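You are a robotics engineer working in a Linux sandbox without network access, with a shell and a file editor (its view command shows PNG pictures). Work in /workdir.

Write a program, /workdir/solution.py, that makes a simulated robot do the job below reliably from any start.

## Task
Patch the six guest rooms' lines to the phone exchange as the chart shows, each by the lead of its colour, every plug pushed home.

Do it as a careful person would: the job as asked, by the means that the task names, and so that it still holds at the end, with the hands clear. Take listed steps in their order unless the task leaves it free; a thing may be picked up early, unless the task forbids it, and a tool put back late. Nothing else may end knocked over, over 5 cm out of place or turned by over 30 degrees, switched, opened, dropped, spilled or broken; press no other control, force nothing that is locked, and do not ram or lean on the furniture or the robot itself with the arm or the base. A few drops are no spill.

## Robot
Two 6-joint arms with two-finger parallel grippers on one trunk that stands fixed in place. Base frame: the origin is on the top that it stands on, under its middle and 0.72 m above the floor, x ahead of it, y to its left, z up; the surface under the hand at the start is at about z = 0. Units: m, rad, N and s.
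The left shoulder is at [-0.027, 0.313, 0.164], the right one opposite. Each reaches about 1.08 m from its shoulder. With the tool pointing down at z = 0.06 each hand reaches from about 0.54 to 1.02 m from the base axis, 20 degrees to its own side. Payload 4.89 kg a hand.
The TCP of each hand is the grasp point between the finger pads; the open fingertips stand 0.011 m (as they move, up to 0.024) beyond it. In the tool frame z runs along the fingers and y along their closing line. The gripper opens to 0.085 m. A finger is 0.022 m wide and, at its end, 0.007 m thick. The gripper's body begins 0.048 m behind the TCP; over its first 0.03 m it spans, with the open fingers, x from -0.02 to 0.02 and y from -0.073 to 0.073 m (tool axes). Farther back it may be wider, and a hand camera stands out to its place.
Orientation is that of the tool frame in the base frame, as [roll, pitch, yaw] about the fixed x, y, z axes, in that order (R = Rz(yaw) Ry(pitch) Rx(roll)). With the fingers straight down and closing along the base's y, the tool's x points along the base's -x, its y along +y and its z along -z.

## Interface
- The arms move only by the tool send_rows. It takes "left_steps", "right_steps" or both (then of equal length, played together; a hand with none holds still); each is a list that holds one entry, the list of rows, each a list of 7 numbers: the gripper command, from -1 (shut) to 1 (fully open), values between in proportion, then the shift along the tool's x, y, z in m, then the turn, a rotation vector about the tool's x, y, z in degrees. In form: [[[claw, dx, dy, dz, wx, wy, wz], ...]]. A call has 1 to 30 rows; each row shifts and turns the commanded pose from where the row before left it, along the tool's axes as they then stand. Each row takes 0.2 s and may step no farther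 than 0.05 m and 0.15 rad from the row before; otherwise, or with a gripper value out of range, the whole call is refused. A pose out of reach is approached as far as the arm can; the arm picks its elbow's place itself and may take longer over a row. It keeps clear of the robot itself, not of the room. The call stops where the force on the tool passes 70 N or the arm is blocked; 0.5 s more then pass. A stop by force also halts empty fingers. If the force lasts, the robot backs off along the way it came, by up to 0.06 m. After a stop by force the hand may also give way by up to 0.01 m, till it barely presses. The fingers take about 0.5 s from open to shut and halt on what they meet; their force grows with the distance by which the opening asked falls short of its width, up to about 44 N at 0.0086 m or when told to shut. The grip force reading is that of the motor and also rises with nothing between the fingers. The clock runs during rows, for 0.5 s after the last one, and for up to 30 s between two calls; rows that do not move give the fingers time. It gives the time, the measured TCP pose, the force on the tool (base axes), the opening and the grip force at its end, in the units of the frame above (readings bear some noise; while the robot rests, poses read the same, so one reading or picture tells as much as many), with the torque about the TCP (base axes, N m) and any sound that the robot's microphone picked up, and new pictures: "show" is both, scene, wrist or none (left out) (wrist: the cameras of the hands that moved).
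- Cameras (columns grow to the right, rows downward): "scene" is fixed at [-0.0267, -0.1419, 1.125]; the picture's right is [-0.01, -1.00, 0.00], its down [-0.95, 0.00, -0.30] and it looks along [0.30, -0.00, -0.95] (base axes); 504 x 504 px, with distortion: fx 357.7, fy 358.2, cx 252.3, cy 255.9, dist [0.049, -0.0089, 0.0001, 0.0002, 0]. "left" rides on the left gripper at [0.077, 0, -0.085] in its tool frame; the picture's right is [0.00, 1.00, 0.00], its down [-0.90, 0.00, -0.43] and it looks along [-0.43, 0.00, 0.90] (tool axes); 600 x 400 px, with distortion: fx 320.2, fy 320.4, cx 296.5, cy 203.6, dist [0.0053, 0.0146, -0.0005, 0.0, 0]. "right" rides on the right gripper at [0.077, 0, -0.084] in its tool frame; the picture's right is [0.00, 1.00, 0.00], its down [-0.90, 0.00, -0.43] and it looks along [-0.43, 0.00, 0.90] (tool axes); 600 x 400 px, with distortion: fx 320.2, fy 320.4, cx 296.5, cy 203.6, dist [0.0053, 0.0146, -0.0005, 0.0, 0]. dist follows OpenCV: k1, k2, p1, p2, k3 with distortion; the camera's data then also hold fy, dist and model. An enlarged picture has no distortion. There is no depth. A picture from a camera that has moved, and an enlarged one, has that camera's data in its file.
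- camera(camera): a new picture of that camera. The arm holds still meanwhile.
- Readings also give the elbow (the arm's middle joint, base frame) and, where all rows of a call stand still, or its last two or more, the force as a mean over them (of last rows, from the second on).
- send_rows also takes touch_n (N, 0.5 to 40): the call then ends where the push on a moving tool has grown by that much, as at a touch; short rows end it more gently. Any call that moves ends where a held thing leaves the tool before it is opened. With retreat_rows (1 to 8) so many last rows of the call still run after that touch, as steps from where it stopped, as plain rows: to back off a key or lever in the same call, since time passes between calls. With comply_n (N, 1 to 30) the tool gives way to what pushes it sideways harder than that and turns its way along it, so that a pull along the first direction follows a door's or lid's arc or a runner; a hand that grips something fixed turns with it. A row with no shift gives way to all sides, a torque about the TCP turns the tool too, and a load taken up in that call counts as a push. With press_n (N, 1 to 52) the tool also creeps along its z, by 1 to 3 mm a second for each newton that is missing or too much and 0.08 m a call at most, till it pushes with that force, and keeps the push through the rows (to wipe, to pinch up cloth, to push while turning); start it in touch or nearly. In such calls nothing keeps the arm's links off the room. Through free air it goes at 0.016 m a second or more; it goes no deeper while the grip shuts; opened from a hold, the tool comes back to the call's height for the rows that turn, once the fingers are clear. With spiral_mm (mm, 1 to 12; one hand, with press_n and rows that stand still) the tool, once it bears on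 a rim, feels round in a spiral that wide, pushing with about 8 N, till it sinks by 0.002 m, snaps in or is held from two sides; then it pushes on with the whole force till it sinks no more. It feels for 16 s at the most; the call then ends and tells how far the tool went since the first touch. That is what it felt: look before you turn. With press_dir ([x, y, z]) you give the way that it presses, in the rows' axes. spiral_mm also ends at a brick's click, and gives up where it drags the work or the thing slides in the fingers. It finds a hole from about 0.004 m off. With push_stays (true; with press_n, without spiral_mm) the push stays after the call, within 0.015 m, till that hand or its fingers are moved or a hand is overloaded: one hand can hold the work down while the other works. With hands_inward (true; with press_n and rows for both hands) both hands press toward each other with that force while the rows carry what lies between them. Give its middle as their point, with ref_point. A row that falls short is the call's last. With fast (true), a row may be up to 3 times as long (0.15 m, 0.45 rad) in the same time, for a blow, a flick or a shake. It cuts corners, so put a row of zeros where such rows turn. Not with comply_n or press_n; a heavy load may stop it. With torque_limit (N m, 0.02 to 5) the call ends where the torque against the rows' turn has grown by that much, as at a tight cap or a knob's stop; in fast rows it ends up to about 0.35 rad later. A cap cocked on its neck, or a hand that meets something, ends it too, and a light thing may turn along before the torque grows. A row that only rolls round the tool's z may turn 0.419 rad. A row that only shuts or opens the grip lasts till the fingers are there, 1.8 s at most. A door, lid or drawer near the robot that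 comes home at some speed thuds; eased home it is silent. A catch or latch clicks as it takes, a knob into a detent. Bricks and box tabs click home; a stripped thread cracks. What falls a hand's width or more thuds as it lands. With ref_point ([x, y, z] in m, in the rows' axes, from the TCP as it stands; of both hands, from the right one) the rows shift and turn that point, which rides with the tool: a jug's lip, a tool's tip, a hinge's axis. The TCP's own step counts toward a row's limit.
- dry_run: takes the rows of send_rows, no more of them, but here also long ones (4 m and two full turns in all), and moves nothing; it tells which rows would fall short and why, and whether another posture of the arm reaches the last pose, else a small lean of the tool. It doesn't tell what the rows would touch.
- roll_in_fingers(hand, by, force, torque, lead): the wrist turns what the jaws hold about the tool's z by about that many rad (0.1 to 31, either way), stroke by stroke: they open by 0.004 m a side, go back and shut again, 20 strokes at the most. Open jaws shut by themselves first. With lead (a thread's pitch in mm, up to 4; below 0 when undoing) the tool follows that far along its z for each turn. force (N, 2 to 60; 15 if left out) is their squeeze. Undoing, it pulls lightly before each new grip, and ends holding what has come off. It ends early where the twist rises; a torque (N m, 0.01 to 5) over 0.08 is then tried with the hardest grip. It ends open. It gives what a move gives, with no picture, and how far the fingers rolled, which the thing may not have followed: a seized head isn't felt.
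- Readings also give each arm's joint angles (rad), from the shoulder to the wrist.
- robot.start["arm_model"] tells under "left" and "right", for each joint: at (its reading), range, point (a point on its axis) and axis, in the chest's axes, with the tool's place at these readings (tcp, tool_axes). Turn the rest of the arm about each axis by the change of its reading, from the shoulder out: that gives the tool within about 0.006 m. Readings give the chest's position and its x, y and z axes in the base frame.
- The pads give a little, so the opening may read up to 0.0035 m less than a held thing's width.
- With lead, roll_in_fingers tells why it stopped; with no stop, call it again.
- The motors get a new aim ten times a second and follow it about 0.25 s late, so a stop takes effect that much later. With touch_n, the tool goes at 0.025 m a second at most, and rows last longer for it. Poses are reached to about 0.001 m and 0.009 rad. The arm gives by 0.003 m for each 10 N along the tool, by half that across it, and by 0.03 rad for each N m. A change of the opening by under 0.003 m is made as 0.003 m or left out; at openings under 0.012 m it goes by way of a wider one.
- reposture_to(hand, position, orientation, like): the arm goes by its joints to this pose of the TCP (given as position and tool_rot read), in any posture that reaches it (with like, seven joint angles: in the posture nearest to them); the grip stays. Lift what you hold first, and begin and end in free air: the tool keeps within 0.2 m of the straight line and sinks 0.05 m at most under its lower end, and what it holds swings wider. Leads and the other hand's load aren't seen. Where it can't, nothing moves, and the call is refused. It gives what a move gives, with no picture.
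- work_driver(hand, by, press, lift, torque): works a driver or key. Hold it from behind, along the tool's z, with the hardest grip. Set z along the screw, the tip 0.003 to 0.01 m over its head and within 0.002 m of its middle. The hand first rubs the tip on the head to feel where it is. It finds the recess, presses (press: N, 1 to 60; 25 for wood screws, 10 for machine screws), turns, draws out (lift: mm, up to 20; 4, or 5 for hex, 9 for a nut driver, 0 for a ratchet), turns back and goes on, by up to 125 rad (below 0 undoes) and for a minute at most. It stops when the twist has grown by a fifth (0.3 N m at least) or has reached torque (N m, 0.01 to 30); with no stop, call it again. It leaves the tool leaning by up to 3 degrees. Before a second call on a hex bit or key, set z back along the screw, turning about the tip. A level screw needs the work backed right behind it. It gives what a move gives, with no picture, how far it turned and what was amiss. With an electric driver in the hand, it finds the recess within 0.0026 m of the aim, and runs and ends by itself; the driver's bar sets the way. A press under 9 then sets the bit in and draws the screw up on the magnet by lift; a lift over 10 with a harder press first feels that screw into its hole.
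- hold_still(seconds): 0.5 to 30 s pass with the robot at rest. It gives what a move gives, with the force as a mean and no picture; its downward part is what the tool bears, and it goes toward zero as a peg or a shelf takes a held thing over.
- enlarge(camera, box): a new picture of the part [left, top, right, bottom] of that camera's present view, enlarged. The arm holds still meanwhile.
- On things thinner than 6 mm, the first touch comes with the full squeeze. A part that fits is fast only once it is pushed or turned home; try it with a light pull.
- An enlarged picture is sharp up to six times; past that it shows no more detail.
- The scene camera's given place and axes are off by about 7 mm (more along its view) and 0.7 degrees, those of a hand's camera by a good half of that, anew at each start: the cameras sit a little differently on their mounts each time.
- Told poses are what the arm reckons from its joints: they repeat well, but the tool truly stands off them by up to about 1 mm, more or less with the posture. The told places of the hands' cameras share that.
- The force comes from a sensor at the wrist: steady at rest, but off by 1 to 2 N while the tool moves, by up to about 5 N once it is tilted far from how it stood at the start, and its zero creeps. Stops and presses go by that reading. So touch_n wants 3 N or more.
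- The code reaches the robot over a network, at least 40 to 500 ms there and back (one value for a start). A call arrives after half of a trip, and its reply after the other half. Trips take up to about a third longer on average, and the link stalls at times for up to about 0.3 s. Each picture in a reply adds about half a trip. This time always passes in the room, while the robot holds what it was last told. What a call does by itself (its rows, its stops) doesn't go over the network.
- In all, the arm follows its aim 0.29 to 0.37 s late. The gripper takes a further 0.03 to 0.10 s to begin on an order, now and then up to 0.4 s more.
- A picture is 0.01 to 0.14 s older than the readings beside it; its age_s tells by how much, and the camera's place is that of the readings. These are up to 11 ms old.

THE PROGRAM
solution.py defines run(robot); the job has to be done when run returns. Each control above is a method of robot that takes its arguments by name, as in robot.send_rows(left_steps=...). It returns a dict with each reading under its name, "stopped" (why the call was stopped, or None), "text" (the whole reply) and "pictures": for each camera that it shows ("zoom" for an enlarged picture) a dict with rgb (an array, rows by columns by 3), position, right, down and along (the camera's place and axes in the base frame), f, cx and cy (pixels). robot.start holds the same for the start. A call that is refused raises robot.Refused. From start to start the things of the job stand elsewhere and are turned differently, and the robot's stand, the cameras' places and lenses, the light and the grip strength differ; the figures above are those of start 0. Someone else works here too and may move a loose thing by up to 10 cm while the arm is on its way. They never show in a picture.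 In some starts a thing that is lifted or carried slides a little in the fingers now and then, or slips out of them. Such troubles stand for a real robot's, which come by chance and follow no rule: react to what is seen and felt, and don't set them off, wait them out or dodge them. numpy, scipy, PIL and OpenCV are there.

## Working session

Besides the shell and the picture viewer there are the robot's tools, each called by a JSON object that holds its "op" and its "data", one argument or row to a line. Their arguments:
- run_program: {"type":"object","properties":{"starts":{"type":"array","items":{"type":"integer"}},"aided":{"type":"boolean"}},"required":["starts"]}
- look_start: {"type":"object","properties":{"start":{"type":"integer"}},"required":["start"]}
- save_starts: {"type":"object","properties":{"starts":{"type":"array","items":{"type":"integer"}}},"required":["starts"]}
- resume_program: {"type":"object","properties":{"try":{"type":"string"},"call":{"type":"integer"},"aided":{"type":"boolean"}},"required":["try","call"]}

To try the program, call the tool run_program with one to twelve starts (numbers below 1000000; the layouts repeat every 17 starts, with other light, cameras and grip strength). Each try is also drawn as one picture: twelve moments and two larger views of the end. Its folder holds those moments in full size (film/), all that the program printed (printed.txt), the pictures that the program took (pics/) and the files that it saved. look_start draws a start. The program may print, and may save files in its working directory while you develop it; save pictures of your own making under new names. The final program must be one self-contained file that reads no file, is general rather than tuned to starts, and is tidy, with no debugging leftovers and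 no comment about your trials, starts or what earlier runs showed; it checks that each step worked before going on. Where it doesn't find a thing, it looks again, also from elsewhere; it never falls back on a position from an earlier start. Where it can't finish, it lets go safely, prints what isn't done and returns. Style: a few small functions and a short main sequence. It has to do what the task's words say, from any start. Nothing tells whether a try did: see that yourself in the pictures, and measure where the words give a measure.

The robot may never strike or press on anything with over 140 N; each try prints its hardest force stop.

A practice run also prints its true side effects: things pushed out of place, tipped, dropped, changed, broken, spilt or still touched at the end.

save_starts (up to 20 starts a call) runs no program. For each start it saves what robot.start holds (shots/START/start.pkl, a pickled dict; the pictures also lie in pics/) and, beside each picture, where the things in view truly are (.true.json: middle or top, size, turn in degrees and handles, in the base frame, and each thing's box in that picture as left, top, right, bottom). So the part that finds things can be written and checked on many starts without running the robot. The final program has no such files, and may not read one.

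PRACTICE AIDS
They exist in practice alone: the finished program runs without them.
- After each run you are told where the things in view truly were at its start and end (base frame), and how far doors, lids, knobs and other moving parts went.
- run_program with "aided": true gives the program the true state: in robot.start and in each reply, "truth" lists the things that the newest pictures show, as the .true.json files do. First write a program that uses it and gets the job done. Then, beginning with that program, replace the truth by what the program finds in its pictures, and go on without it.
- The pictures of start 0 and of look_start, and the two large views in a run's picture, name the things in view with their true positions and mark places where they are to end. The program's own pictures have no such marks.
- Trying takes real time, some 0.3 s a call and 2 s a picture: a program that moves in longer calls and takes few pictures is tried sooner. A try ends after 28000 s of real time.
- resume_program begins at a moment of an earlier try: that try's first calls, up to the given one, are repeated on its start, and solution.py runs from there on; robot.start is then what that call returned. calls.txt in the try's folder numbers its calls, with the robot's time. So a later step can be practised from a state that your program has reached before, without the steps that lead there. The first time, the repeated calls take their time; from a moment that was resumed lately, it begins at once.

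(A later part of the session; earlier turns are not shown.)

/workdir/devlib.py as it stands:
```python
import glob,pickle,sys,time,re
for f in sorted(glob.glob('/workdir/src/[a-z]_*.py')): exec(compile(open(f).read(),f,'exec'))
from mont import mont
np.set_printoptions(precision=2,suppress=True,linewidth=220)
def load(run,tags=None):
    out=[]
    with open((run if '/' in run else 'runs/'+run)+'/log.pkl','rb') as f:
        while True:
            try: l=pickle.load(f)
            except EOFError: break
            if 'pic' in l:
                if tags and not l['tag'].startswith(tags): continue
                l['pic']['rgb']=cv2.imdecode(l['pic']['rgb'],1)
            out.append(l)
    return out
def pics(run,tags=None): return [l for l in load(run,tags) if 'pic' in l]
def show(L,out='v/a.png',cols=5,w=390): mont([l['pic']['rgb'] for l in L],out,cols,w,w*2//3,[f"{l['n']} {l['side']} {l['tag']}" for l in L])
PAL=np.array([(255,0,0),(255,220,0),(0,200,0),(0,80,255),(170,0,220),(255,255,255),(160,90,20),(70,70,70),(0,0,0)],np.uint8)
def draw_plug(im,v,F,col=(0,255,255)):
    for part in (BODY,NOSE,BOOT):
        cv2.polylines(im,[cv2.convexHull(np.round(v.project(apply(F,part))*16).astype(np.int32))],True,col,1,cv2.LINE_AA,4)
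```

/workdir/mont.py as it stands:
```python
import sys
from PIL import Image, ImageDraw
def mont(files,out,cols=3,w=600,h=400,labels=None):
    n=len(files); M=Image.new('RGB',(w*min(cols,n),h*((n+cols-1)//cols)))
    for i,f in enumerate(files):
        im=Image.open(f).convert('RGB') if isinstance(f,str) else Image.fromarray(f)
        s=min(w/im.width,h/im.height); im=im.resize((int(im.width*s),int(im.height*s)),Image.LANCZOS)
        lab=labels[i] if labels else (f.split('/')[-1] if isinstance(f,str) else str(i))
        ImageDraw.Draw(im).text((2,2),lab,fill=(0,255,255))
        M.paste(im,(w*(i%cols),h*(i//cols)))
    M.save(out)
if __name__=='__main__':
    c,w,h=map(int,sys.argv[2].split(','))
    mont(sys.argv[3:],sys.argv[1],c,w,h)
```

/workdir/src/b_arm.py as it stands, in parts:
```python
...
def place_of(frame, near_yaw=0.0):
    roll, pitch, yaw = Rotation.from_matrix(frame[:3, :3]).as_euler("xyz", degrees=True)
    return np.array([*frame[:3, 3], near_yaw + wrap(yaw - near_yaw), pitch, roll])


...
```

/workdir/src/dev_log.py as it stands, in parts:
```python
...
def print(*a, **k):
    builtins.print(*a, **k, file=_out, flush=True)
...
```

```bash
cd /workdir && cut -c1-170 runs/011_start0/out.txt | head -150
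```

```text
boxes 0.48 [ 0.31   -0.1525] -0.0
boxes 0.65 [ 0.31   -0.1525] -0.0
calibrated left [6, 6, 6, 6, 6, 6, 6, 6] 0.34 [array([ 0.3043, -0.0326, -0.0003]), array([ 0.3043, -0.2665, -0.0001])]
fits [0.78 0.63 0.82] chart 0.75 [ 0.4739 -0.1255] 2.25 {'purple': (5, 3), 'white': (4, 5), 'blue': (3, 2), 'green': (2, 4), 'yellow': (1, 0), 'red': (0, 1)}
calibrated right [6, 6, 6, 6, 6, 6, 6, 6] 0.3 [array([ 0.3043, -0.0329,  0.0001]), array([ 0.3044, -0.2669, -0.    ])]
breaks {'red': 1.0, 'yellow': 0.0, 'green': 3.0, 'blue': 0.0, 'purple': 0.0, 'white': 0.0}
purple -> room 116  call 81 t 106.2
  grasp left 0.59 score 0.79 [0.3017 0.1429 0.007  7.     0.     0.    ] 0.03 
  took True 0.0147 43.5
    push [0. 0.] -3.0 -> -2.8 [-0.2  0.   0.4] 
    push [0. 0.] 6.0 -> 5.1 [-4.1  0.1  0.4] 
    push [0. 0.] 20.0 -> 12.4 [-23.3  -0.8   4.4] heard: snap
    push [0. 0.] 12.4 -> 12.5 [-1.1 -0.4 -0.1] heard: snap
purple -> exchange D  call 102 t 142.7
  grasp left 0.2 score 0.92 [ 0.2517  0.0601  0.007  53.      0.      0.    ] 0.024 
  took True 0.0147 43.8
    push [0. 0.] -3.0 -> -2.9 [-0.4 -0.3  0.3] 
    push [0. 0.] 6.0 -> 4.1 [-4.4  0.1  2.6] 
    push [0. 0.] 20.0 -> 13.5 [-18.9   3.    4.4] heard: snap
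    push [0. 0.] 13.5 -> 13.4 [-1.6  0.8  2.8] heard: snap
blue -> room 114  call 123 t 179.3
  grasp left 0.0 score 0.87 [ 0.4661  0.2607  0.007  30.      0.      0.    ] 0.03 err [-1.4  0.4  0.  -0. ]
  took True 0.0147 43.9
    push [0. 0.] -3.0 -> -3.7 [-0.3 -0.1  0.3] 
    push [0. 0.] 6.0 -> 3.8 [-5.  -0.1  0.6] 
    push [0. 0.] 20.0 -> 12.8 [-21.9   0.    6.4] heard: snap
    push [0. 0.] 12.8 -> 12.9 [-0.9 -0.1 -0.1] heard: snap
blue -> exchange C  call 144 t 219.9
  grasp left 0.0 score 0.92 [ 0.3696  0.1806  0.007  49.      0.      0.    ] 0.03 err [-0.8  0.3  0.   0. ]
  took True 0.0147 43.6
    push [0. 0.] -3.0 -> -3.4 [-0.3 -0.6  0.2] 
    push [0. 0.] 6.0 -> 4.7 [-3.3  0.5  3.8] 
    push [0. 0.] 20.0 -> 13.4 [-16.5   1.7   5. ] heard: snap
    push [0. 0.] 13.4 -> 13.4 [-0.9  0.8  2.9] heard: snap
yellow -> room 112  call 165 t 259.3
  grasp left 0.0 score 0.88 [ 0.3116  0.3324  0.007  17.      0.      0.    ] 0.03 err [-1.7  0.2  0.  -1. ]
  took True 0.0152 44.5
    push [0. 0.] -3.0 -> -3.0 [0.  0.  0.2] 
    push [0. 0.] 6.0 -> 3.9 [-5.  -0.3  2. ] 
    push [0. 0.] 20.0 -> 12.5 [-23.2  -0.1   7.6] heard: snap
    push [0. 0.] 12.5 -> 12.5 [-1.2 -0.7  2.6] heard: snap
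yellow -> exchange A  call 186 t 297.6
  grasp left 0.0 score 0.93 [ 0.2438  0.2102  0.007  56.      0.      0.    ] 0.03 err [-0.2  1.1  0.  -0. ]
  took True 0.0147 43.5
    push [0. 0.] -3.0 -> -2.3 [-0.3  0.6  0.7] 
    push [0. 0.] 6.0 -> 4.7 [-6.4  0.8  0.9] 
    push [0. 0.] 20.0 -> 12.9 [-21.    0.6   4. ] heard: snap
    push [0. 0.] 12.9 -> 12.9 [ 0.4 -0.3  0.3] heard: snap
white -> exchange F  call 207 t 335.4
  grasp right 0.0 score 0.95 [  0.3107  -0.6367   0.007  -26.       0.       0.    ] 0.03 err [ 0.1  0.7 -0.  -0. ]
   !! 218 ["stopped in row 16 (right hand): the force on the tool changed by as much as was asked; the commanded pose now lies on the row's line, as far along as the tool
  took False 0.0299 0.0
TROUBLE white lead to exchange F: the fingers did not shut on the plug alone
white -> exchange F  call 220 t 361.1
  grasp right 0.0 score 0.93 [  0.3346  -0.6117   0.007  -32.       0.       0.    ] 0.03 err [-0.1  0.1  0.  -0. ]
   !! 229 ["stopped in row 17 (right hand): the force on the tool changed by as much as was asked; the commanded pose now lies on the row's line, as far along as the tool
  took False 0.0299 0.2
TROUBLE white lead to exchange F: the fingers did not shut on the plug alone
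white -> room 115  call 231 t 378.7
  grasp right 1.0 score 0.94 [  0.3109  -0.6369   0.007  -26.       0.       0.    ] 0.03 err [ 0.3  0.6  0.  -0. ]
   !! 240 ["stopped in row 16 (right hand): the force on the tool changed by as much as was asked; the commanded pose now lies on the row's line, as far along as the tool
  took False 0.0304 0.0
TROUBLE white lead to room 115: the fingers did not shut on the plug alone
white -> room 115  call 242 t 396.1
  grasp right 1.1 score 0.95 [  0.3346  -0.612    0.007  -32.       0.       0.    ] 0.03 err [ 0.1 -0.1  0.  -0. ]
   !! 251 ["stopped in row 17 (right hand): the force on the tool changed by as much as was asked; the commanded pose now lies on the row's line, as far along as the tool
  took False 0.0304 0.4
TROUBLE white lead to room 115: the fingers did not shut on the plug alone
red -> exchange B  call 253 t 413.5
  grasp right 0.0 score 0.9 [ 0.4839 -0.4889  0.007  -4.      0.      0.    ] 0.03 err [-1.1 -0.3  0.  -0. ]
   !! 262 ["stopped in row 16 (right hand): the force on the tool changed by as much as was asked; the commanded pose now lies on the row's line, as far along as the tool
  took False 0.0304 0.3
TROUBLE red lead to exchange B: the fingers did not shut on the plug alone
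red -> exchange B  call 264 t 431.4
  grasp right 0.0 score 0.9 [ 0.4864 -0.4551  0.007  -4.      0.      0.    ] 0.03 err [-0.5 -0.4  0.  -0. ]
   !! 273 ["stopped in row 16 (right hand): the force on the tool changed by as much as was asked; the commanded pose now lies on the row's line, as far along as the tool
  took False 0.0304 0.4
TROUBLE red lead to exchange B: the fingers did not shut on the plug alone
red -> room 111  call 275 t 449.2
  grasp right 1.0 score 0.91 [ 0.484  -0.4891  0.007  -4.      0.      0.    ] 0.03 err [-0.9 -0.4  0.  -0. ]
   !! 284 ["stopped in row 16 (right hand): the force on the tool changed by as much as was asked; the commanded pose now lies on the row's line, as far along as the tool
  took False 0.0304 0.0
TROUBLE red lead to room 111: the fingers did not shut on the plug alone
red -> room 111  call 286 t 467.2
  grasp right 1.0 score 0.91 [ 0.4864 -0.4552  0.007  -4.      0.      0.    ] 0.03 err [-0.6 -0.5  0.  -0. ]
   !! 295 ["stopped in row 17 (right hand): the force on the tool changed by as much as was asked; the commanded pose now lies on the row's line, as far along as the tool
  took False 0.0304 0.1
TROUBLE red lead to room 111: the fingers did not shut on the plug alone
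green -> exchange E  call 297 t 484.6
  grasp right 0.23 score 0.88 [ 0.3517 -0.4569  0.007  22.      0.      0.    ] 0.03 err [-0.7 -0.   0.  -1. ]
  took True 0.0152 44.1
    push [0. 0.] -3.0 -> -2.7 [0.  0.9 0.8] 
    push [0. 0.] 6.0 -> 5.1 [-4.3  0.5  1.6] 
    push [0. 0.] 20.0 -> 12.7 [-26.3  -0.8   8.5] heard: snap
    push [0. 0.] 12.7 -> 12.7 [0.4 0.3 2.3] heard: snap
green -> room 113  call 319 t 520.3
  grasp right 1.98 score 0.73 [ 0.3439 -0.41    0.0119  0.      0.     20.    ] 0.03 err [-1.1 -0.2 -0.  -0. ]
  took True 0.0029 40.2
TROUBLE green lead to room 113: the fingers did not shut on the plug alone
green -> room 113  call 331 t 539.9
  grasp right 3.18 score 0.74 [ 0.3441 -0.4049  0.01    2.      0.     20.    ] 0.019 err [-0.9  0.3  0.   1. ]
  took True 0.0161 43.1
    push [0. 0.] -3.0 -> -2.2 [0.  0.2 1. ] 
    push [0. 0.] 6.0 -> 1.8 [-15.8   0.6   5.1] 
    push [0. 0.] -3.0 -> -2.6 [0.3 0.7 0.8] 
    push [0. 2.] -3.0 -> -2.7 [0.4 0.  0.8] 
    push [0. 2.] 6.0 -> 2.2 [-13.2   0.    2.3] 
    push [0. 2.] -3.0 -> -2.2 [0.  0.4 0.9] 
    push [ 0. -2.] -3.0 -> -2.3 [0.2 0.4 0.9] 
    push [ 0. -2.] 6.0 -> 0.3 [-20.1   0.5   4.7] 
    push [ 0. -2.] -3.0 -> -2.1 [0.4 0.2 1.1] 
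    push [1.5 0. ] -3.0 -> -2.3 [-0.2 -0.4  1. ] 
    push [1.5 0. ] 6.0 -> 1.3 [-16.9  -3.4   5. ] 
    push [1.5 0. ] -3.0 -> -2.3 [0.2 0.5 1.1] 
    push [-1.5  0. ] -3.0 -> -2.3 [-0.1  0.7  0.8] 
    push [-1.5  0. ] 6.0 -> 0.3 [-19.9  -1.9   5.5] 
    push [-1.5  0. ] -3.0 -> -2.1 [0.4 0.3 0.8] 
   !! 366 ["stopped in row 7 (right hand): the force on the tool changed by as much as was asked; the commanded pose now lies on the row's line, as far along as the tool 
  took True 0.0 34.7
TROUBLE green lead to room 113: the fingers did not shut on the plug alone
white -> exchange F  call 375 t 615.1
  grasp right 2.0 score 0.94 [  0.3113  -0.6366   0.007  -32.       0.       0.    ] 0.03 err [-0.4  0.1  0.  -0. ]
  took True 0.0147 44.0
   !! 407 ["stopped in row 17 (left hand): the force on the tool changed by as much as was asked; the commanded pose now lies on the row's line, as far along as the tool 
  took False 0.0297 0.3
TROUBLE white lead to exchange F: the fingers did not shut on the plug alone
white -> exchange F  call 409 t 667.4
  grasp right 0.0 score 0.93 [  0.3173  -0.5438   0.007  -64.       0.       0.    ] 0.03 err [-0.5  0.3  0.   0. ]
  took True 0.0147 43.6
   !! 431 ["stopped in row 5 (right hand): the force on the tool changed by as much as was asked; the commanded pose now lies on the row's line, as far along as the tool 
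  took True 0.0152 43.4
    push [0. 0.] -3.0 -> -3.3 [-0.3 -0.1  0.4] 
    push [0. 0.] 6.0 -> 2.1 [-10.7   0.9   1.3] 
    push [0. 0.] 20.0 -> 6.4 [-33.    3.6   2.9] 
    push [0. 0.] 24.0 -> 10.1 [-34.8   4.4   3.3] heard: snap
    push [0. 0.] 10.1 -> 10.1 [-1.5 -0.1  0.1] heard: snap
white -> room 115  call 458 t 746.6
TROUBLE white lead to room 115: the plug is no longer there
white -> room 115  call 468 t 765.6
TROUBLE white lead to room 115: the plug is no longer there
red -> exchange B  call 480 t 777.8
  grasp right 5.25 score 0.83 [  0.2563  -0.344    0.015   56.9384  23.399  -21.8802] 0.024 err [  0.3   2.3 -10.   10. ]
   !! 516 ["stopped in row 17 (right hand): the force on the tool changed by as much as was asked; the commanded pose now lies on the row's line, as far along as the tool
  took False 0.0235 0.1
TROUBLE red lead to exchange B: the fingers did not shut on the plug alone
red -> exchange B  call 518 t 806.0
TROUBLE red lead to exchange B: no hand fits around the plug
red -> room 111  call 536 t 809.8
TROUBLE red lead to room 111: no hand fits around the plug
red -> room 111  call 554 t 817.1
```

```bash
cd /workdir && sed -n '216,220p' runs/011_start0/calls.txt | cut -c1-400; ls runs/011_start0 runs/011_start0/pics | head -20; grep -v "push" runs/011_start3/out.txt | cut -c1-150 | sed 's/the force on the tool changed by as much.*/touch/' | head -90
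```

```text
216 352.5 s dry_run
217 354.0 s send_rows
218 358.3 s send_rows
219 359.5 s send_rows
220 361.1 s send_rows
runs/011_start0:
calls.txt
dry.txt
film
film.png
log.pkl
out.txt
pics
printed.txt
solution.py

runs/011_start0/pics:
000_left.json
000_left.png
000_right.json
000_right.png
000_scene.json
000_scene.png
001_left.json
001_left.png
boxes 0.42 [0.3052 0.1497] -1.0
boxes 0.59 [0.3027 0.1497] -1.0
calibrated left [6, 6, 6, 6, 6, 6, 6, 6] 0.3 [array([0.3039, 0.2677, 0.    ]), array([ 0.3042,  0.0344, -0.    ])]
fits [0.9  0.66 0.85] chart 0.77 [0.4492 0.0752] 1.2499999999999998 {'purple': (5, 3), 'white': (4, 5), 'blue': (3, 2), 'green': (2, 4), 'yellow': (1,
calibrated right [6, 6, 6, 6, 6, 6, 6, 6] 0.27 [array([0.3049, 0.2674, 0.0001]), array([0.3047, 0.0332, 0.0001])]
breaks {'red': 0.0, 'yellow': 1.0, 'green': 0.0, 'blue': 2.0, 'purple': 0.0, 'white': 1.0}
purple -> room 116  call 78 t 105.6
  grasp left 0.0 score 0.87 [  0.3654   0.4717   0.007  -34.       0.       0.    ] 0.03 
   !! 87 ["stopped in row 17 (left hand): touch
  took False 0.0304 0.1
TROUBLE purple lead to room 116: the fingers did not shut on the plug alone
purple -> room 116  call 89 t 124.9
  grasp left 0.21 score 0.87 [  0.3466   0.4445   0.007  -32.       0.       0.    ] 0.03 
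   !! 98 ["stopped in row 16 (left hand): touch
  took False 0.0304 0.2
TROUBLE purple lead to room 116: the fingers did not shut on the plug alone
purple -> exchange D  call 100 t 142.5
  grasp left 1.0 score 0.88 [  0.3657   0.4715   0.007  -34.       0.       0.    ] 0.03 
   !! 109 ["stopped in row 17 (left hand): touch
  took False 0.0304 0.1
TROUBLE purple lead to exchange D: the fingers did not shut on the plug alone
purple -> exchange D  call 111 t 160.6
  grasp left 1.33 score 0.87 [  0.347    0.4449   0.007  -32.       0.       0.    ] 0.03 
   !! 120 ["stopped in row 16 (left hand): touch
  took False 0.0304 0.1
TROUBLE purple lead to exchange D: the fingers did not shut on the plug alone
white -> room 115  call 122 t 178.4
TROUBLE white lead to room 115: the plug is no longer there
white -> room 115  call 142 t 199.1
TROUBLE white lead to room 115: the plug is no longer there
white -> exchange F  call 154 t 214.0
TROUBLE white lead to exchange F: the plug is no longer there
white -> exchange F  call 166 t 230.0
TROUBLE white lead to exchange F: the plug is no longer there
yellow -> room 112  call 175 t 239.5
  grasp left 0.0 score 0.87 [0.3005 0.6298 0.007  2.     0.     0.    ] 0.03 err [-1.5 -0.1  0.   1. ]
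  took True 0.0151 28.4
yellow -> exchange A  call 231 t 294.6
  grasp left 0.0 score 0.89 [ 0.28    0.5886  0.007  21.      0.      0.    ] 0.03 err [  8.2  -0.1  -1.  180. ]
  took True 0.0148 28.7
blue -> room 114  call 259 t 343.7
  grasp left 0.0 score 0.86 [0.5166 0.4388 0.007  6.     0.     0.    ] 0.03 err [-1.3  1.4  0.   0. ]
  took True 0.0148 29.0
blue -> exchange C  call 281 t 381.7
  grasp left 3.26 score 0.74 [ 0.4118  0.3868  0.007   6.     12.      0.    ] 0.03 err [  1.9   4.8  -1.  -51. ]
  took True 0.0139 29.0
TROUBLE blue lead to exchange C: the fingers did not shut on the plug alone
blue -> exchange C  call 293 t 401.9
  grasp left 4.34 score 0.73 [ 0.4094  0.3867  0.007   6.     12.      0.    ] 0.03 err [  1.6   4.   -1.  -43. ]
  took True 0.0139 29.2
TROUBLE blue lead to exchange C: the fingers did not shut on the plug alone
green -> exchange E  call 305 t 420.7
  grasp right 0.0 score 0.92 [  0.3604  -0.1557   0.007  -24.       0.       0.    ] 0.03 err [-0.2  0.7  0.   0. ]
   !! 316 ["stopped in row 17 (right hand): touch
  took False 0.0299 0.2
TROUBLE green lead to exchange E: the fingers did not shut on the plug alone
green -> exchange E  call 318 t 443.5
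  grasp right 1.0 score 0.93 [  0.3603  -0.1555   0.007  -24.       0.       0.    ] 0.03 err [-0.4  0.8  0.   0. ]
   !! 327 ["stopped in row 16 (right hand): touch
  took False 0.0299 0.0
TROUBLE green lead to exchange E: the fingers did not shut on the plug alone
green -> room 113  call 329 t 461.1
  grasp right 0.87 score 0.86 [  0.3737  -0.1246   0.0073 -24.       0.      10.    ] 0.019 err [-0.5 -0.4  0.   0. ]
  took True 0.0151 28.6
red -> exchange B  call 351 t 501.2
  grasp right 0.31 score 0.84 [ 0.3355 -0.2387  0.007  -8.      0.      0.    ] 0.03 err [-0.6  0.7  0.  -1. ]
   !! 360 ["stopped in row 17 (right hand): touch
  took False 0.0299 0.1
TROUBLE red lead to exchange B: the fingers did not shut on the plug alone
red -> exchange B  call 362 t 520.8
  grasp right 0.0 score 0.93 [ 0.3396 -0.2054  0.007  -6.      0.      0.    ] 0.03 err [-0.5  0.1  0.   1. ]
   !! 371 ["stopped in row 17 (right hand): touch
  took False 0.0299 0.2
TROUBLE red lead to exchange B: the fingers did not shut on the plug alone
red -> room 111  call 373 t 538.2
  grasp right 1.35 score 0.83 [ 0.3358 -0.2387  0.007  -8.      0.      0.    ] 0.03 err [-0.4  0.8  0.  -1. ]
   !! 382 ['stopped in row 17 (right hand): the force on the tool passed its limit at 70 N (the readings are from after the stop); the commanded pose 
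  took False 0.0299 0.0
TROUBLE red lead to room 111: the fingers did not shut on the plug alone
red -> room 111  call 384 t 555.5
  grasp right 1.0 score 0.94 [ 0.3397 -0.2055  0.007  -8.      0.      0.    ] 0.03 err [-0.3 -0.   0.  -1. ]
  took True 0.0151 28.7
purple -> room 116  call 406 t 596.2
  grasp left 1.37 score 0.87 [  0.3739   0.4683   0.0119 -28.       0.     -20.    ] 0.03 
  took True 0.0 23.1
TROUBLE purple lead to room 116: the fingers did not shut on the plug alone
purple -> room 116  call 422 t 626.9
TROUBLE purple lead to room 116: the plug is no longer there
purple -> exchange D  call 428 t 634.4
TROUBLE purple lead to exchange D: the plug is no longer there
```

```bash
cd /workdir && cat > solution.py <<'E'
import numpy as np
def run(robot):
    s=robot.start
    print({k:v for k,v in s.items() if k.startswith('right')}, s['stopped'])
    robot.enlarge(camera='right',box=[170,220,430,393])
E
```

```text
(no output)
```

{"op": "resume_program", "data": {
  "try": "011_start0",
  "call": 218
}}

```text
start 0: the program ran to its end; ended at 359 s after 1 calls; force stops 0; side effects: phones white lead a is still touched; picture: runs/012_start0/film.png
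truly, at the start (base frame, m): red patch lead middle [0.367, -0.47, 0.003]; red phone plug middle [0.491, -0.455, 0.007], turned -94.0 degrees; red phone plug middle [0.489, -0.489, 0.007], turned -94.0 degrees; yellow patch lead middle [0.204, 0.278, 0.003]; yellow phone plug middle [0.317, 0.334, 0.007], turned -72.0 degrees; yellow phone plug middle [0.327, 0.301, 0.007], turned -72.0 degrees; green patch lead middle [0.234, -0.487, 0.003]; green phone plug middle [0.343, -0.423, 0.007], turned -72.0 degrees; green phone plug middle [0.356, -0.455, 0.007], turned -67.0 degrees; blue patch lead middle [0.371, 0.198, 0.003]; blue phone plug middle [0.475, 0.265, 0.007], turned -58.0 degrees; blue phone plug middle [0.493, 0.236, 0.007], turned -58.0 degrees; white patch lead middle [0.22, -0.561, 0.004]; white phone plug middle [0.338, -0.614, 0.007], turned -122.0 degrees; white phone plug middle [0.314, -0.639, 0.007], turned -116.0 degrees; purple patch lead middle [0.186, 0.111, 0.003]
truly, at the end (base frame, m): red patch lead middle [0.367, -0.47, 0.003]; red phone plug middle [0.491, -0.455, 0.007], turned -94.0 degrees; yellow patch lead middle [0.202, -0.079, 0.022]; yellow phone plug middle [0.294, 0.021, 0.03], turned -89.0 degrees; yellow phone plug middle [0.294, -0.177, 0.029], turned -90.0 degrees; blue patch lead middle [0.251, -0.114, 0.025]; blue phone plug middle [0.294, -0.051, 0.03], turned -90.0 degrees; blue phone plug middle [0.294, -0.249, 0.03], turned -90.0 degrees; white patch lead middle [0.22, -0.561, 0.004]; white phone plug middle [0.338, -0.614, 0.007], turned -122.0 degrees; white phone plug middle [0.314, -0.639, 0.007], turned -116.0 degrees; purple patch lead middle [0.194, -0.205, 0.016]; purple phone plug middle [0.294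, -0.123, 0.03], turned -90.0 degrees; purple phone plug middle [0.294, -0.285, 0.03], turned -90.0 degrees; carton of cable clips middle [0.575, -0.675, 0.03], turned -90.0 degrees
{'right_position': [0.3105, -0.6369, 0.0315], 'right_tool_rot': [-3.141, -0.005, 2.691], 'right_ft_force': [0.1, 0.6, 1.6], 'right_wrist_torque': [-0.04, 0.0, 0.01], 'right_finger_gap': 0.0299, 'right_gripper_force': 0.5, 'right_joint angles': [-1.126, -0.072, 0.0, 2.571, 2.496, 1.574, -0.675], 'right_elbow': [0.0532, -0.3901, 0.5879], "right joints allow a turn about the tool's z of": [3.665, -2.269]} stopped in row 16 (right hand): the force on the tool changed by as much as was asked; the commanded pose now lies on the row's line, as far along as the tool got
```

```bash
cd /workdir && ls runs/012_start0/pics runs/012_start0/film| tail -22 | tr '\n' ' '; python3 - <<'E'
from devlib import *
A=pics('011_start0','hover'); l=[a for a in A if 207<a['n']<218][0]
mont([sorted(glob.glob('runs/012_start0/pics/*.png'))[-1],l['pic']['rgb']],'v/a.png',2,600,400)
E
```

```text
runs/012_start0/film: 00_0s.png 01_20s.png 02_45s.png 03_63s.png 04_86s.png 05_110s.png 06_133s.png 07_169s.png 08_206s.png 09_245s.png 10_306s.png 11_359s.png  runs/012_start0/pics: 256_zoom.json 256_zoom.png 
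```

View /workdir/v/a.png

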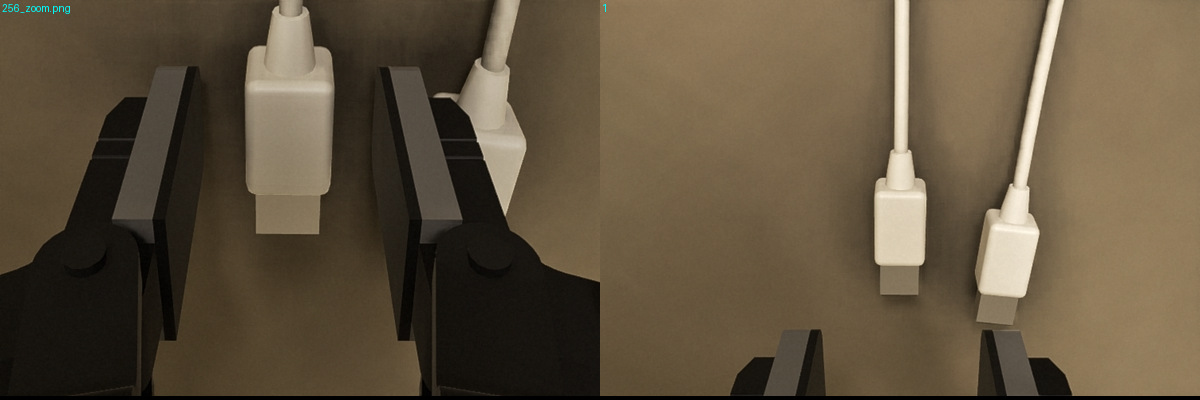

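```bash
cd /workdir && cat > lg.sh <<'E'
grep -v "^    push\|^boxes\|^fits" runs/$1/out.txt | sed 's/the force on the tool changed by as much.*/touch/; s/(the readings are.*//; s/  */ /g' | cut -c1-130
E
sh lg.sh 011_start11 | head -120
```

```text
calibrated left [6, 6, 6, 6, 6, 6, 6] 0.26 [array([ 0.2045, 0.2671, -0. ]), array([0.2045, 0.0333, 0.0001])]
calibrated right [6, 6, 6, 6, 6, 5, 6, 6] 0.3 [array([0.2053, 0.2669, 0.0004]), array([0.205 , 0.0327, 0.0005])]
 !! 86 ['stopped in row 10 (right hand): the arm was blocked (forearm on something outside); the commanded pose is now the measure
breaks {'red': 1.0, 'yellow': 0.0, 'green': 1.0, 'blue': 0.0, 'purple': 1.0, 'white': 1.0}
blue -> room 114 call 100 t 90.0
 grasp left 0.0 score 0.87 [0.4339 0.5005 0.007 0. 0. 0. ] 0.03 err [-0. 0.6 0. -2. ]
 !! 109 ["stopped in row 16 (left hand): touch
 took False 0.0304 0.1
TROUBLE blue lead to room 114: the fingers did not shut on the plug alone
blue -> room 114 call 111 t 106.9
 grasp left 0.0 score 0.87 [0.4291 0.4668 0.007 0. 0. 0. ] 0.03 err [ 0.1 0.8 0. -0. ]
 !! 120 ["stopped in row 17 (left hand): touch
 took False 0.0304 0.3
TROUBLE blue lead to room 114: the fingers did not shut on the plug alone
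blue -> exchange C call 122 t 123.8
 grasp left 1.0 score 0.87 [0.4338 0.5006 0.007 0. 0. 0. ] 0.03 err [-0.2 0.7 0. -2. ]
 took True 0.0152 32.0
yellow -> room 112 call 144 t 159.4
 grasp left 0.37 score 0.9 [0.3983 0.5688 0.007 6. 0. 0. ] 0.019 err [-0.7 0.3 0. 0. ]
 took True 0.0148 32.0
 !! 184 ["stopped in row 16 (right hand): touch
 took False 0.03 0.0
TROUBLE yellow lead to room 112: the fingers did not shut on the plug alone
yellow -> room 112 call 186 t 207.6
 grasp left 0.0 score 0.87 [ 0.328 0.4916 0.007 30. 0. 0. ] 0.03 err [-0.2 0.8 0. -0. ]
 took True 0.0148 32.1
 !! 229 ["stopped in row 16 (right hand): touch
 took False 0.0304 0.0
TROUBLE yellow lead to room 112: the fingers did not shut on the plug alone
yellow -> exchange A call 231 t 260.4
TROUBLE yellow lead to exchange A: no loose plug was found
yellow -> exchange A call 264 t 306.5
TROUBLE yellow lead to exchange A: no loose plug was found
white -> room 115 call 294 t 345.2
TROUBLE white lead to room 115: the plug is no longer there
white -> room 115 call 300 t 354.9
TROUBLE white lead to room 115: no hand fits around the plug
white -> exchange F call 378 t 359.8
TROUBLE white lead to exchange F: no hand fits around the plug
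white -> exchange F call 447 t 367.6
TROUBLE white lead to exchange F: no hand fits around the plug
purple -> room 116 call 510 t 373.9
 grasp left 0.2 score 0.87 [ 0.4065 0.4173 0.007 -2. 0. 0. ] 0.024 
 took True 0.0148 31.9
purple -> exchange D call 565 t 422.8
 grasp left 0.0 score 0.88 [ 0.3757 0.3718 0.007 -9. 0. 0. ] 0.03 
 took True 0.0152 32.0
green -> exchange E call 593 t 466.3
 !! 597 ['stopped in row 12 (right hand): the arm was blocked; the commanded pose is now the measured one']
 grasp right 0.0 score 0.93 [ 0.1623 -0.1411 0.007 -2. 0. 0. ] 0.03 err [ 0.3 -0.2 0. -1. ]
 !! 606 ["stopped in row 16 (right hand): touch
 took False 0.03 0.0
TROUBLE green lead to exchange E: the fingers did not shut on the plug alone
green -> exchange E call 608 t 489.1
 !! 610 ['stopped in row 5 (right hand): the arm was blocked (forearm on something outside); the commanded pose is now the measure
 grasp right 0.0 score 0.91 [ 0.1628 -0.1065 0.007 0. 0. 0. ] 0.03 err [-0.2 0.4 -0. 1. ]
 took True 0.0148 32.0
green -> room 113 call 631 t 521.7
 !! 633 ['stopped in row 8 (right hand): the arm was blocked (forearm on something outside); the commanded pose is now the measure
 grasp right 0.0 score 0.93 [ 0.1783 -0.1451 0.007 -17. 0. 0. ] 0.03 err [ 0.2 -0.2 0. -1. ]
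 took True 0.0152 32.0
 took True 0.0 24.7
TROUBLE green lead to room 113: the fingers did not shut on the plug alone
green -> room 113 call 672 t 574.1
 !! 674 ['stopped in row 16 (right hand): the arm was blocked (forearm on something outside); the commanded pose is now the measur
 !! 679 ['stopped in row 8 (right hand): the arm was blocked (forearm on something outside); the commanded pose is now the measure
TROUBLE green lead to room 113: the plug is no longer there
red -> exchange B call 691 t 597.2
 grasp right 0.0 score 0.9 [ 0.3752 -0.2452 0.007 9. 0. 0. ] 0.03 err [-0.9 -0.5 0. 0. ]
 !! 700 ["stopped in row 16 (right hand): touch
 took False 0.03 0.1
TROUBLE red lead to exchange B: the fingers did not shut on the plug alone
red -> exchange B call 702 t 613.8
 grasp right 0.0 score 0.91 [ 0.3697 -0.2119 0.007 9. 0. 0. ] 0.03 err [-0.4 -0.2 0. 0. ]
 !! 711 ["stopped in row 17 (right hand): touch
 took False 0.03 0.0
TROUBLE red lead to exchange B: the fingers did not shut on the plug alone
red -> room 111 call 713 t 629.0
 grasp right 1.0 score 0.9 [ 0.3751 -0.2455 0.007 9. 0. 0. ] 0.03 err [-1. -0.7 0. 0. ]
 !! 722 ["stopped in row 16 (right hand): touch
 took False 0.03 0.1
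TROUBLE red lead to room 111: the fingers did not shut on the plug alone
red -> room 111 call 724 t 643.9
 grasp right 1.0 score 0.91 [ 0.3694 -0.2122 0.007 9. 0. 0. ] 0.03 err [-0.7 -0.4 0. 0. ]
 !! 733 ['stopped in row 16 (right hand): the force on the tool passed its limit at 70 N 
 took False 0.03 0.1
TROUBLE red lead to room 111: the fingers did not shut on the plug alone
blue -> room 114 call 735 t 658.8
TROUBLE blue lead to room 114: the plug is no longer there
blue -> room 114 call 741 t 666.2
TROUBLE blue lead to room 114: the plug is no longer there
yellow -> room 112 call 747 t 673.8
 grasp left 3.14 score 0.81 [ 0.1474 0.2317 0.007 -90. 12. 0. ] 0.03 err [-0.7 0.4 0. -0. ]
 took True 0.0148 30.8
 !! 778 ['stopped in row 18 (left hand): the force on the tool passed its limit at 237 N 
TROUBLE yellow lead to room 112: the plug did not arrive in the fingers
yellow -> room 112 call 780 t 705.5
TROUBLE yellow lead to room 112: the plug is no longer there
yellow -> exchange A call 789 t 713.8
TROUBLE yellow lead to exchange A: the plug is no longer there
yellow -> exchange A call 798 t 723.1
TROUBLE yellow lead to exchange A: the plug is no longer there
white -> room 115 call 807 t 732.4
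 grasp right 0.0 score 0.91 [ 0.2815 -0.2978 0.007 4. 0. 0. ] 0.03 err [0.5 0.4 0. 1. ]
 !! 818 ["stopped in row 16 (right hand): touch
 took False 0.03 0.0
TROUBLE white lead to room 115: the fingers did not shut on the plug alone
white -> room 115 call 820 t 753.5
 grasp right 1.0 score 0.91 [ 0.2817 -0.2978 0.007 4. 0. 0. ] 0.03 err [0.7 0.3 0. 1. ]
 took True 0.0152 32.3
white -> exchange F call 842 t 788.5
 grasp right 2.22 score 0.62 [ 0.2033 -0.1212 0.007 -71. 0. 0. ] 0.019 err [ 13.1 0.7 -5. 173. ]
 grasp right 2.04 score 0.61 [ 0.2097 -0.1317 0.007 122. 0. 0. ] 0.03 err [ 0.8 -0.4 -5. 6. ]
 grasp right 2.21 score 0.63 [ 0.2036 -0.1209 0.0083 -69. 0. 10. ] 0.03 err [ 13.2 0.2 -5. 175. ]
 took True 0.02 31.2
TROUBLE white lead to exchange F: the fingers did not shut on the plug alone
white -> exchange F call 862 t 831.4
 grasp right 1.69 score 0.66 [ 0.2076 -0.1311 0.007 122. 0. 0. ] 0.03 err [ 1.9 0.4 -4. 6. ]
 grasp right 2.09 score 0.73 [ 0.2037 -0.1254 0.007 -69. 0. 0. ] 0.03 err [ 8.7 1.4 -4. 175. ]
 grasp right 1.7 score 0.65 [ 0.2079 -0.131 0.007 122. 0. 0. ] 0.03 err [ 1.8 0. -4. 6. ]
```

```bash
cd /workdir && ls runs/011_start11/film | tr '\n' ' '; python3 - <<'E'
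from devlib import *
for i in range(17):
    s=pickle.load(open(f'shots/{i}/start.pkl','rb')); p=s['pictures']['scene']; print(i,np.array(p['position']),np.array(p['along']),round(p['f']))
A=pics('011_start11')
for a in A:
    if 80<a['n']<95 or 595<a['n']<603 or 608<a['n']<616 or 745<a['n']<790: print(a['n'],a['tag'],a['side'],place_of(a['hand']),np.degrees(a['state'][a['side']+'_joint angles']).round(),a['state'][a['side']+'_elbow'])
mont([f'shots/{i}/pics/000_scene.png' for i in (11,0,9)],'v/a.png',3,504,504)
E
sed -n '755,780p' runs/011_start11/calls.txt | tr '\n' ';'
```

```text
00_0s.png 01_36s.png 02_71s.png 03_128s.png 04_184s.png 05_258s.png 06_363s.png 07_500s.png 08_656s.png 09_814s.png 10_952s.png 11_1069s.png 0 [-0.03 -0.14  1.12] [ 0.3  -0.   -0.95] 358
1 [-0.02 -0.06  1.13] [ 0.36  0.14 -0.92] 442
2 [0.02 0.91 0.56] [ 0.44 -0.77 -0.45] 589
3 [-0.01 -0.05  1.1 ] [ 0.27  0.13 -0.95] 460
4 [ 0.02 -0.27  1.17] [ 0.17  0.08 -0.98] 515
5 [-0.03  0.95  0.47] [ 0.48 -0.79 -0.39] 602
6 [-0.11 -0.24  1.08] [ 0.42  0.28 -0.87] 513
7 [ 0.02 -0.29  1.12] [ 0.18  0.11 -0.98] 484
8 [ 0.02 -0.24  1.12] [ 0.32  0.14 -0.94] 450
9 [-0.1  -0.03  0.83] [ 0.38 -0.18 -0.91] 182
10 [0.   0.91 0.49] [ 0.44 -0.8  -0.42] 592
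11 [-0.07  0.12  1.1 ] [ 0.35 -0.04 -0.94] 425
12 [0.01 0.1  1.09] [ 0.3   0.   -0.95] 419
13 [-0.05  0.92  0.52] [ 0.35 -0.82 -0.44] 535
14 [0.01 0.77 0.34] [ 0.38 -0.89 -0.26] 600
15 [-0.1   0.01  0.83] [ 0.36  0.05 -0.93] 206
16 [-0.01  0.14  1.21] [ 0.23  0.06 -0.97] 345
81  right [  0.18   0.25   0.1   34.98 -15.13  -0.26] [ 72.  27.   0.  96. 135.  99.  36.] [0.1111, -0.237, 0.544]
84 survey right [ 0.32 -0.22  0.26  0.21  0.11  0.32] [ 12. -27.   0. 120.  93.  90.  12.] [-0.1329, -0.455, 0.541]
89 survey right [ 0.19 -0.22  0.25 -0.21 20.    0.09] [ 15. -31.   0. 121.  70.  85.  14.] [-0.155, -0.471, 0.5268]
94 survey left [ 0.33  0.52  0.26 -0.09 -0.23 -0.09] [-47. -34.   0. 123.  89.  90. -47.] [-0.096, 0.241, 0.5169]
600 survey right [ 0.23 -0.11  0.25  0.21 20.11  0.09] [ 31. -14.   0. 111.  80.  80.  29.] [-0.0301, -0.4649, 0.577]
613 survey right [ 0.23 -0.14  0.25  0.09 20.    0.21] [ 26. -17.   0. 113.  78.  81.  25.] [-0.0581, -0.4699, 0.5689]
747 hover right [  0.17   0.05   0.08  -1.92 -12.09   0.21] [ 67.   8.   0. 122. 135. 101.  68.] [0.0762, -0.366, 0.5851]
752 survey left [ 0.16  0.24  0.26  0.09  0.11 -0.09] [ 21. -49.   0. 127.  78.  90.  21.] [-0.245, 0.5271, 0.4402]
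764 hover left [  0.15   0.22   0.08 -90.1   11.92  -0.09] [ 42. -30.   0. 147. 109.  99. -48.] [-0.101, 0.555, 0.534]
783 survey left [ 0.13  0.23  0.26 -0.09 -0.11 -0.21] [ 28. -52.   0. 127.  76.  90.  28.] [-0.2379, 0.5721, 0.427]
789 hover left [  0.14   0.2    0.08 -60.14  -0.29  29.89] [ 69. -21.   0. 149. 123. 120.  10.] [-0.0001, 0.558, 0.5618]
755 684.6 s dry_run;756 684.6 s dry_run;757 684.7 s dry_run;758 684.8 s dry_run;759 684.8 s dry_run;760 684.9 s dry_run;761 684.9 s dry_run;762 685.0 s dry_run;763 689.1 s send_rows;764 689.2 s enlarge;765 689.9 s dry_run;766 689.9 s dry_run;767 690.0 s dry_run;768 690.0 s dry_run;769 690.1 s dry_run;770 690.2 s dry_run;771 690.2 s dry_run;772 691.6 s send_rows;773 695.7 s send_rows;774 697.2 s send_rows;775 698.8 s send_rows;776 698.8 s dry_run;777 698.9 s dry_run;778 703.0 s send_rows;779 704.2 s send_rows;780 705.5 s send_rows;
```

View /workdir/v/a.png

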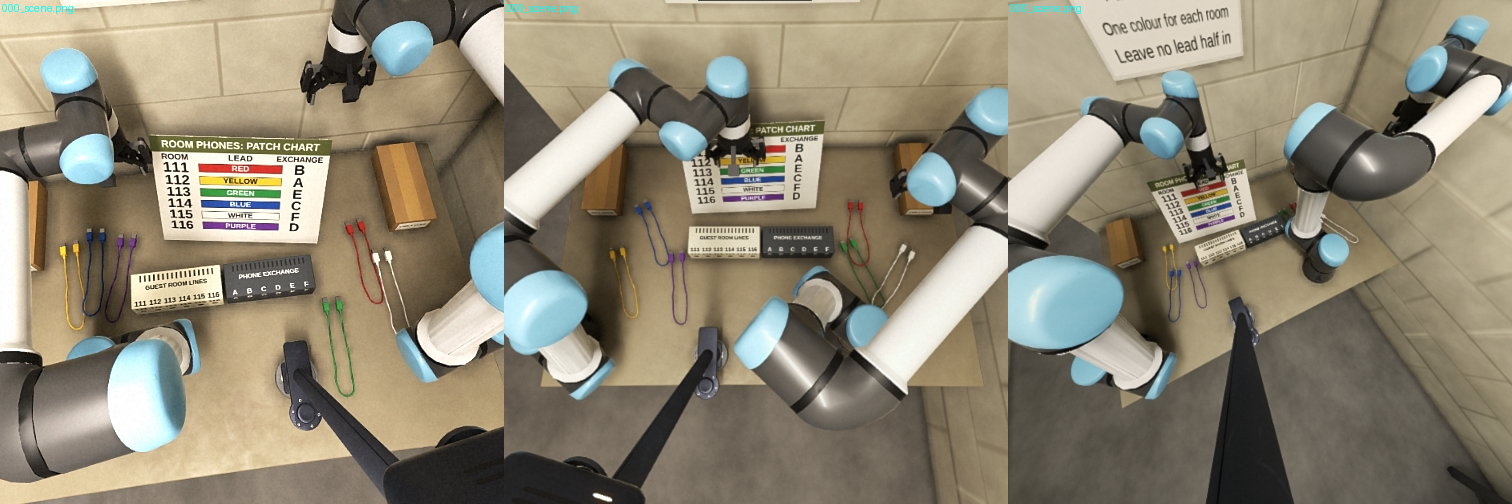

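```bash
cd /workdir && cat > solution.py <<'E'
import numpy as np
def run(robot):
    s=robot.start
    print({k:v for k,v in s.items() if k.endswith(('position','rot','elbow','angles','force','gap'))})
    robot.enlarge(camera='scene',box=[0,130,330,460]); robot.camera(camera='left')
E
```

```text
(no output)
```

{"op": "resume_program", "data": {
  "try": "011_start11",
  "call": 86
}}

```text
start 11: the program ran to its end; ended at 75 s after 2 calls; force stops 0; side effects: none; picture: runs/013_start11/film.png
truly, at the start (base frame, m): red patch lead middle [0.253, -0.238, 0.003]; red phone plug middle [0.374, -0.211, 0.007], turned -81.0 degrees; red phone plug middle [0.38, -0.244, 0.007], turned -81.0 degrees; yellow patch lead middle [0.281, 0.539, 0.003]; yellow phone plug middle [0.403, 0.569, 0.007], turned -84.0 degrees; yellow phone plug middle [0.407, 0.535, 0.007], turned -84.0 degrees; green patch lead middle [0.042, -0.121, 0.003]; green phone plug middle [0.167, -0.107, 0.007], turned -91.0 degrees; green phone plug middle [0.166, -0.141, 0.007], turned -91.0 degrees; blue patch lead middle [0.311, 0.488, 0.004]; blue phone plug middle [0.438, 0.5, 0.007], turned -88.0 degrees; blue phone plug middle [0.433, 0.466, 0.007], turned -90.0 degrees; white patch lead middle [0.16, -0.286, 0.003]; white phone plug middle [0.284, -0.264, 0.007], turned -87.0 degrees; white phone plug middle [0.285, -0.298, 0.007], turned -87.0 degrees; purple patch lead middle [0.287, 0.425, 0.003]
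truly, at the end (base frame, m): red patch lead middle [0.253, -0.238, 0.003]; red phone plug middle [0.374, -0.211, 0.007], turned -81.0 degrees; red phone plug middle [0.38, -0.244, 0.007], turned -81.0 degrees; yellow patch lead middle [0.281, 0.539, 0.003]; yellow phone plug middle [0.403, 0.569, 0.007], turned -84.0 degrees; yellow phone plug middle [0.407, 0.535, 0.007], turned -84.0 degrees; green patch lead middle [0.042, -0.121, 0.003]; green phone plug middle [0.167, -0.107, 0.007], turned -91.0 degrees; green phone plug middle [0.166, -0.141, 0.007], turned -91.0 degrees; blue patch lead middle [0.311, 0.488, 0.004]; blue phone plug middle [0.438, 0.5, 0.007], turned -88.0 degrees; blue phone plug middle [0.433, 0.466, 0.007], turned -90.0 degrees; white patch lead middle [0.16, -0.286, 0.003]; white phone plug middle [0.284, -0.264, 0.007], turned -87.0 degrees; white phone plug middle [0.285, -0.298, 0.007], turned -87.0 degrees; purple patch lead middle [0.287, 0.425, 0.003]
{'left_position': [0.2697, 0.1501, 0.621], 'left_tool_rot': [-3.14, 0.003, 3.139], 'left_ft_force': [-0.7, 0.0, 0.5], 'left_finger_gap': 0.0852, 'left_gripper_force': 0.1, 'left_joint angles': [0.508, -0.147, 0.0, 0.929, 0.785, 1.571, 0.508], 'left_elbow': [0.0019, 0.444, 0.584], 'right_position': [0.1439, -0.2211, 0.2801], 'right_tool_rot': [3.14, 0.002, 3.136], 'right_ft_force': [0.9, 0.2, 0.6], 'right_finger_gap': 0.0601, 'right_gripper_force': 0.0, 'right_joint angles': [0.501, -0.84, 0.0, 2.22, 1.382, 1.571, 0.506], 'right_elbow': [-0.2208, -0.566, 0.4481], 'chest position': [-0.0001, 0.0001, 0.164]}
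```

{"op": "resume_program", "data": {
  "try": "011_start11",
  "call": 778
}}

```text
start 11: the program ran to its end; ended at 703 s after 2 calls; force stops 2, the hardest at 237 N; side effects: phones yellow lead is still touched; picture: runs/014_start11/film.png
truly, at the start (base frame, m): red patch lead middle [0.253, -0.238, 0.003]; red phone plug middle [0.374, -0.211, 0.007], turned -81.0 degrees; red phone plug middle [0.38, -0.244, 0.007], turned -81.0 degrees; yellow patch lead middle [0.281, 0.539, 0.003]; yellow phone plug middle [0.403, 0.569, 0.007], turned -84.0 degrees; yellow phone plug middle [0.407, 0.535, 0.007], turned -84.0 degrees; green patch lead middle [0.042, -0.121, 0.003]; green phone plug middle [0.167, -0.107, 0.007], turned -91.0 degrees; green phone plug middle [0.166, -0.141, 0.007], turned -91.0 degrees; blue patch lead middle [0.311, 0.488, 0.004]; blue phone plug middle [0.438, 0.5, 0.007], turned -88.0 degrees; blue phone plug middle [0.433, 0.466, 0.007], turned -90.0 degrees; white patch lead middle [0.16, -0.286, 0.003]; white phone plug middle [0.284, -0.264, 0.007], turned -87.0 degrees; white phone plug middle [0.285, -0.298, 0.007], turned -87.0 degrees; purple patch lead middle [0.287, 0.425, 0.003]
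truly, at the end (base frame, m): red patch lead middle [0.253, -0.238, 0.003]; red phone plug middle [0.374, -0.211, 0.007], turned -81.0 degrees; red phone plug middle [0.38, -0.244, 0.007], turned -81.0 degrees; yellow patch lead middle [0.15, 0.326, 0.005]; yellow phone plug middle [0.166, 0.204, 0.011], turned -160.0 degrees; yellow phone plug middle [0.181, 0.214, 0.007], turned -151.0 degrees; green patch lead middle [0.134, 0.106, 0.033]; green phone plug middle [0.194, -0.021, 0.03], turned -90.0 degrees; green phone plug middle [0.233, 0.239, 0.072], turned -133.0 degrees; blue patch lead middle [0.167, 0.215, 0.007]; blue phone plug middle [0.194, 0.051, 0.03], turned -90.0 degrees; blue phone plug middle [0.183, 0.427, 0.007], turned -14.0 degrees; white patch lead middle [0.16, -0.286, 0.003]; white phone plug middle [0.284, -0.264, 0.007], turned -87.0 degrees; white phone plug middle [0.285, -0.298, 0.007], turned -87.0 degrees; purple patch lead middle [0.155, 0.171, 0.031]
{'left_position': [0.2567, 0.3007, 0.1021], 'left_tool_rot': [-3.093, -0.206, 3.04], 'left_ft_force': [-0.2, 0.7, 1.1], 'left_finger_gap': 0.0, 'left_gripper_force': 25.4, 'left_joint angles': [-0.089, -0.529, 0.0, 2.552, 1.81, 1.56, -0.187], 'left_elbow': [-0.1531, 0.394, 0.531], 'right_position': [0.2696, -0.1507, 0.6204], 'right_tool_rot': [3.14, 0.0, -3.141], 'right_ft_force': [1.0, 0.6, 0.6], 'right_finger_gap': 0.03, 'right_gripper_force': 0.2, 'right_joint angles': [0.504, -0.148, 0.0, 0.93, 0.784, 1.571, 0.504], 'right_elbow': [0.0022, -0.444, 0.584], 'chest position': [-0.0001, 0.0, 0.164]}
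```

```bash
cd /workdir && python3 - <<'E'
from devlib import *
A=pics('011_start11',('hover','survey'))
mont([a['pic']['rgb'] for a in A if a['n'] in (752,764)]+sorted(glob.glob('runs/014_start11/pics/*.png')),'v/a.png',2,600,450)
E
```

```text
(no output)
```

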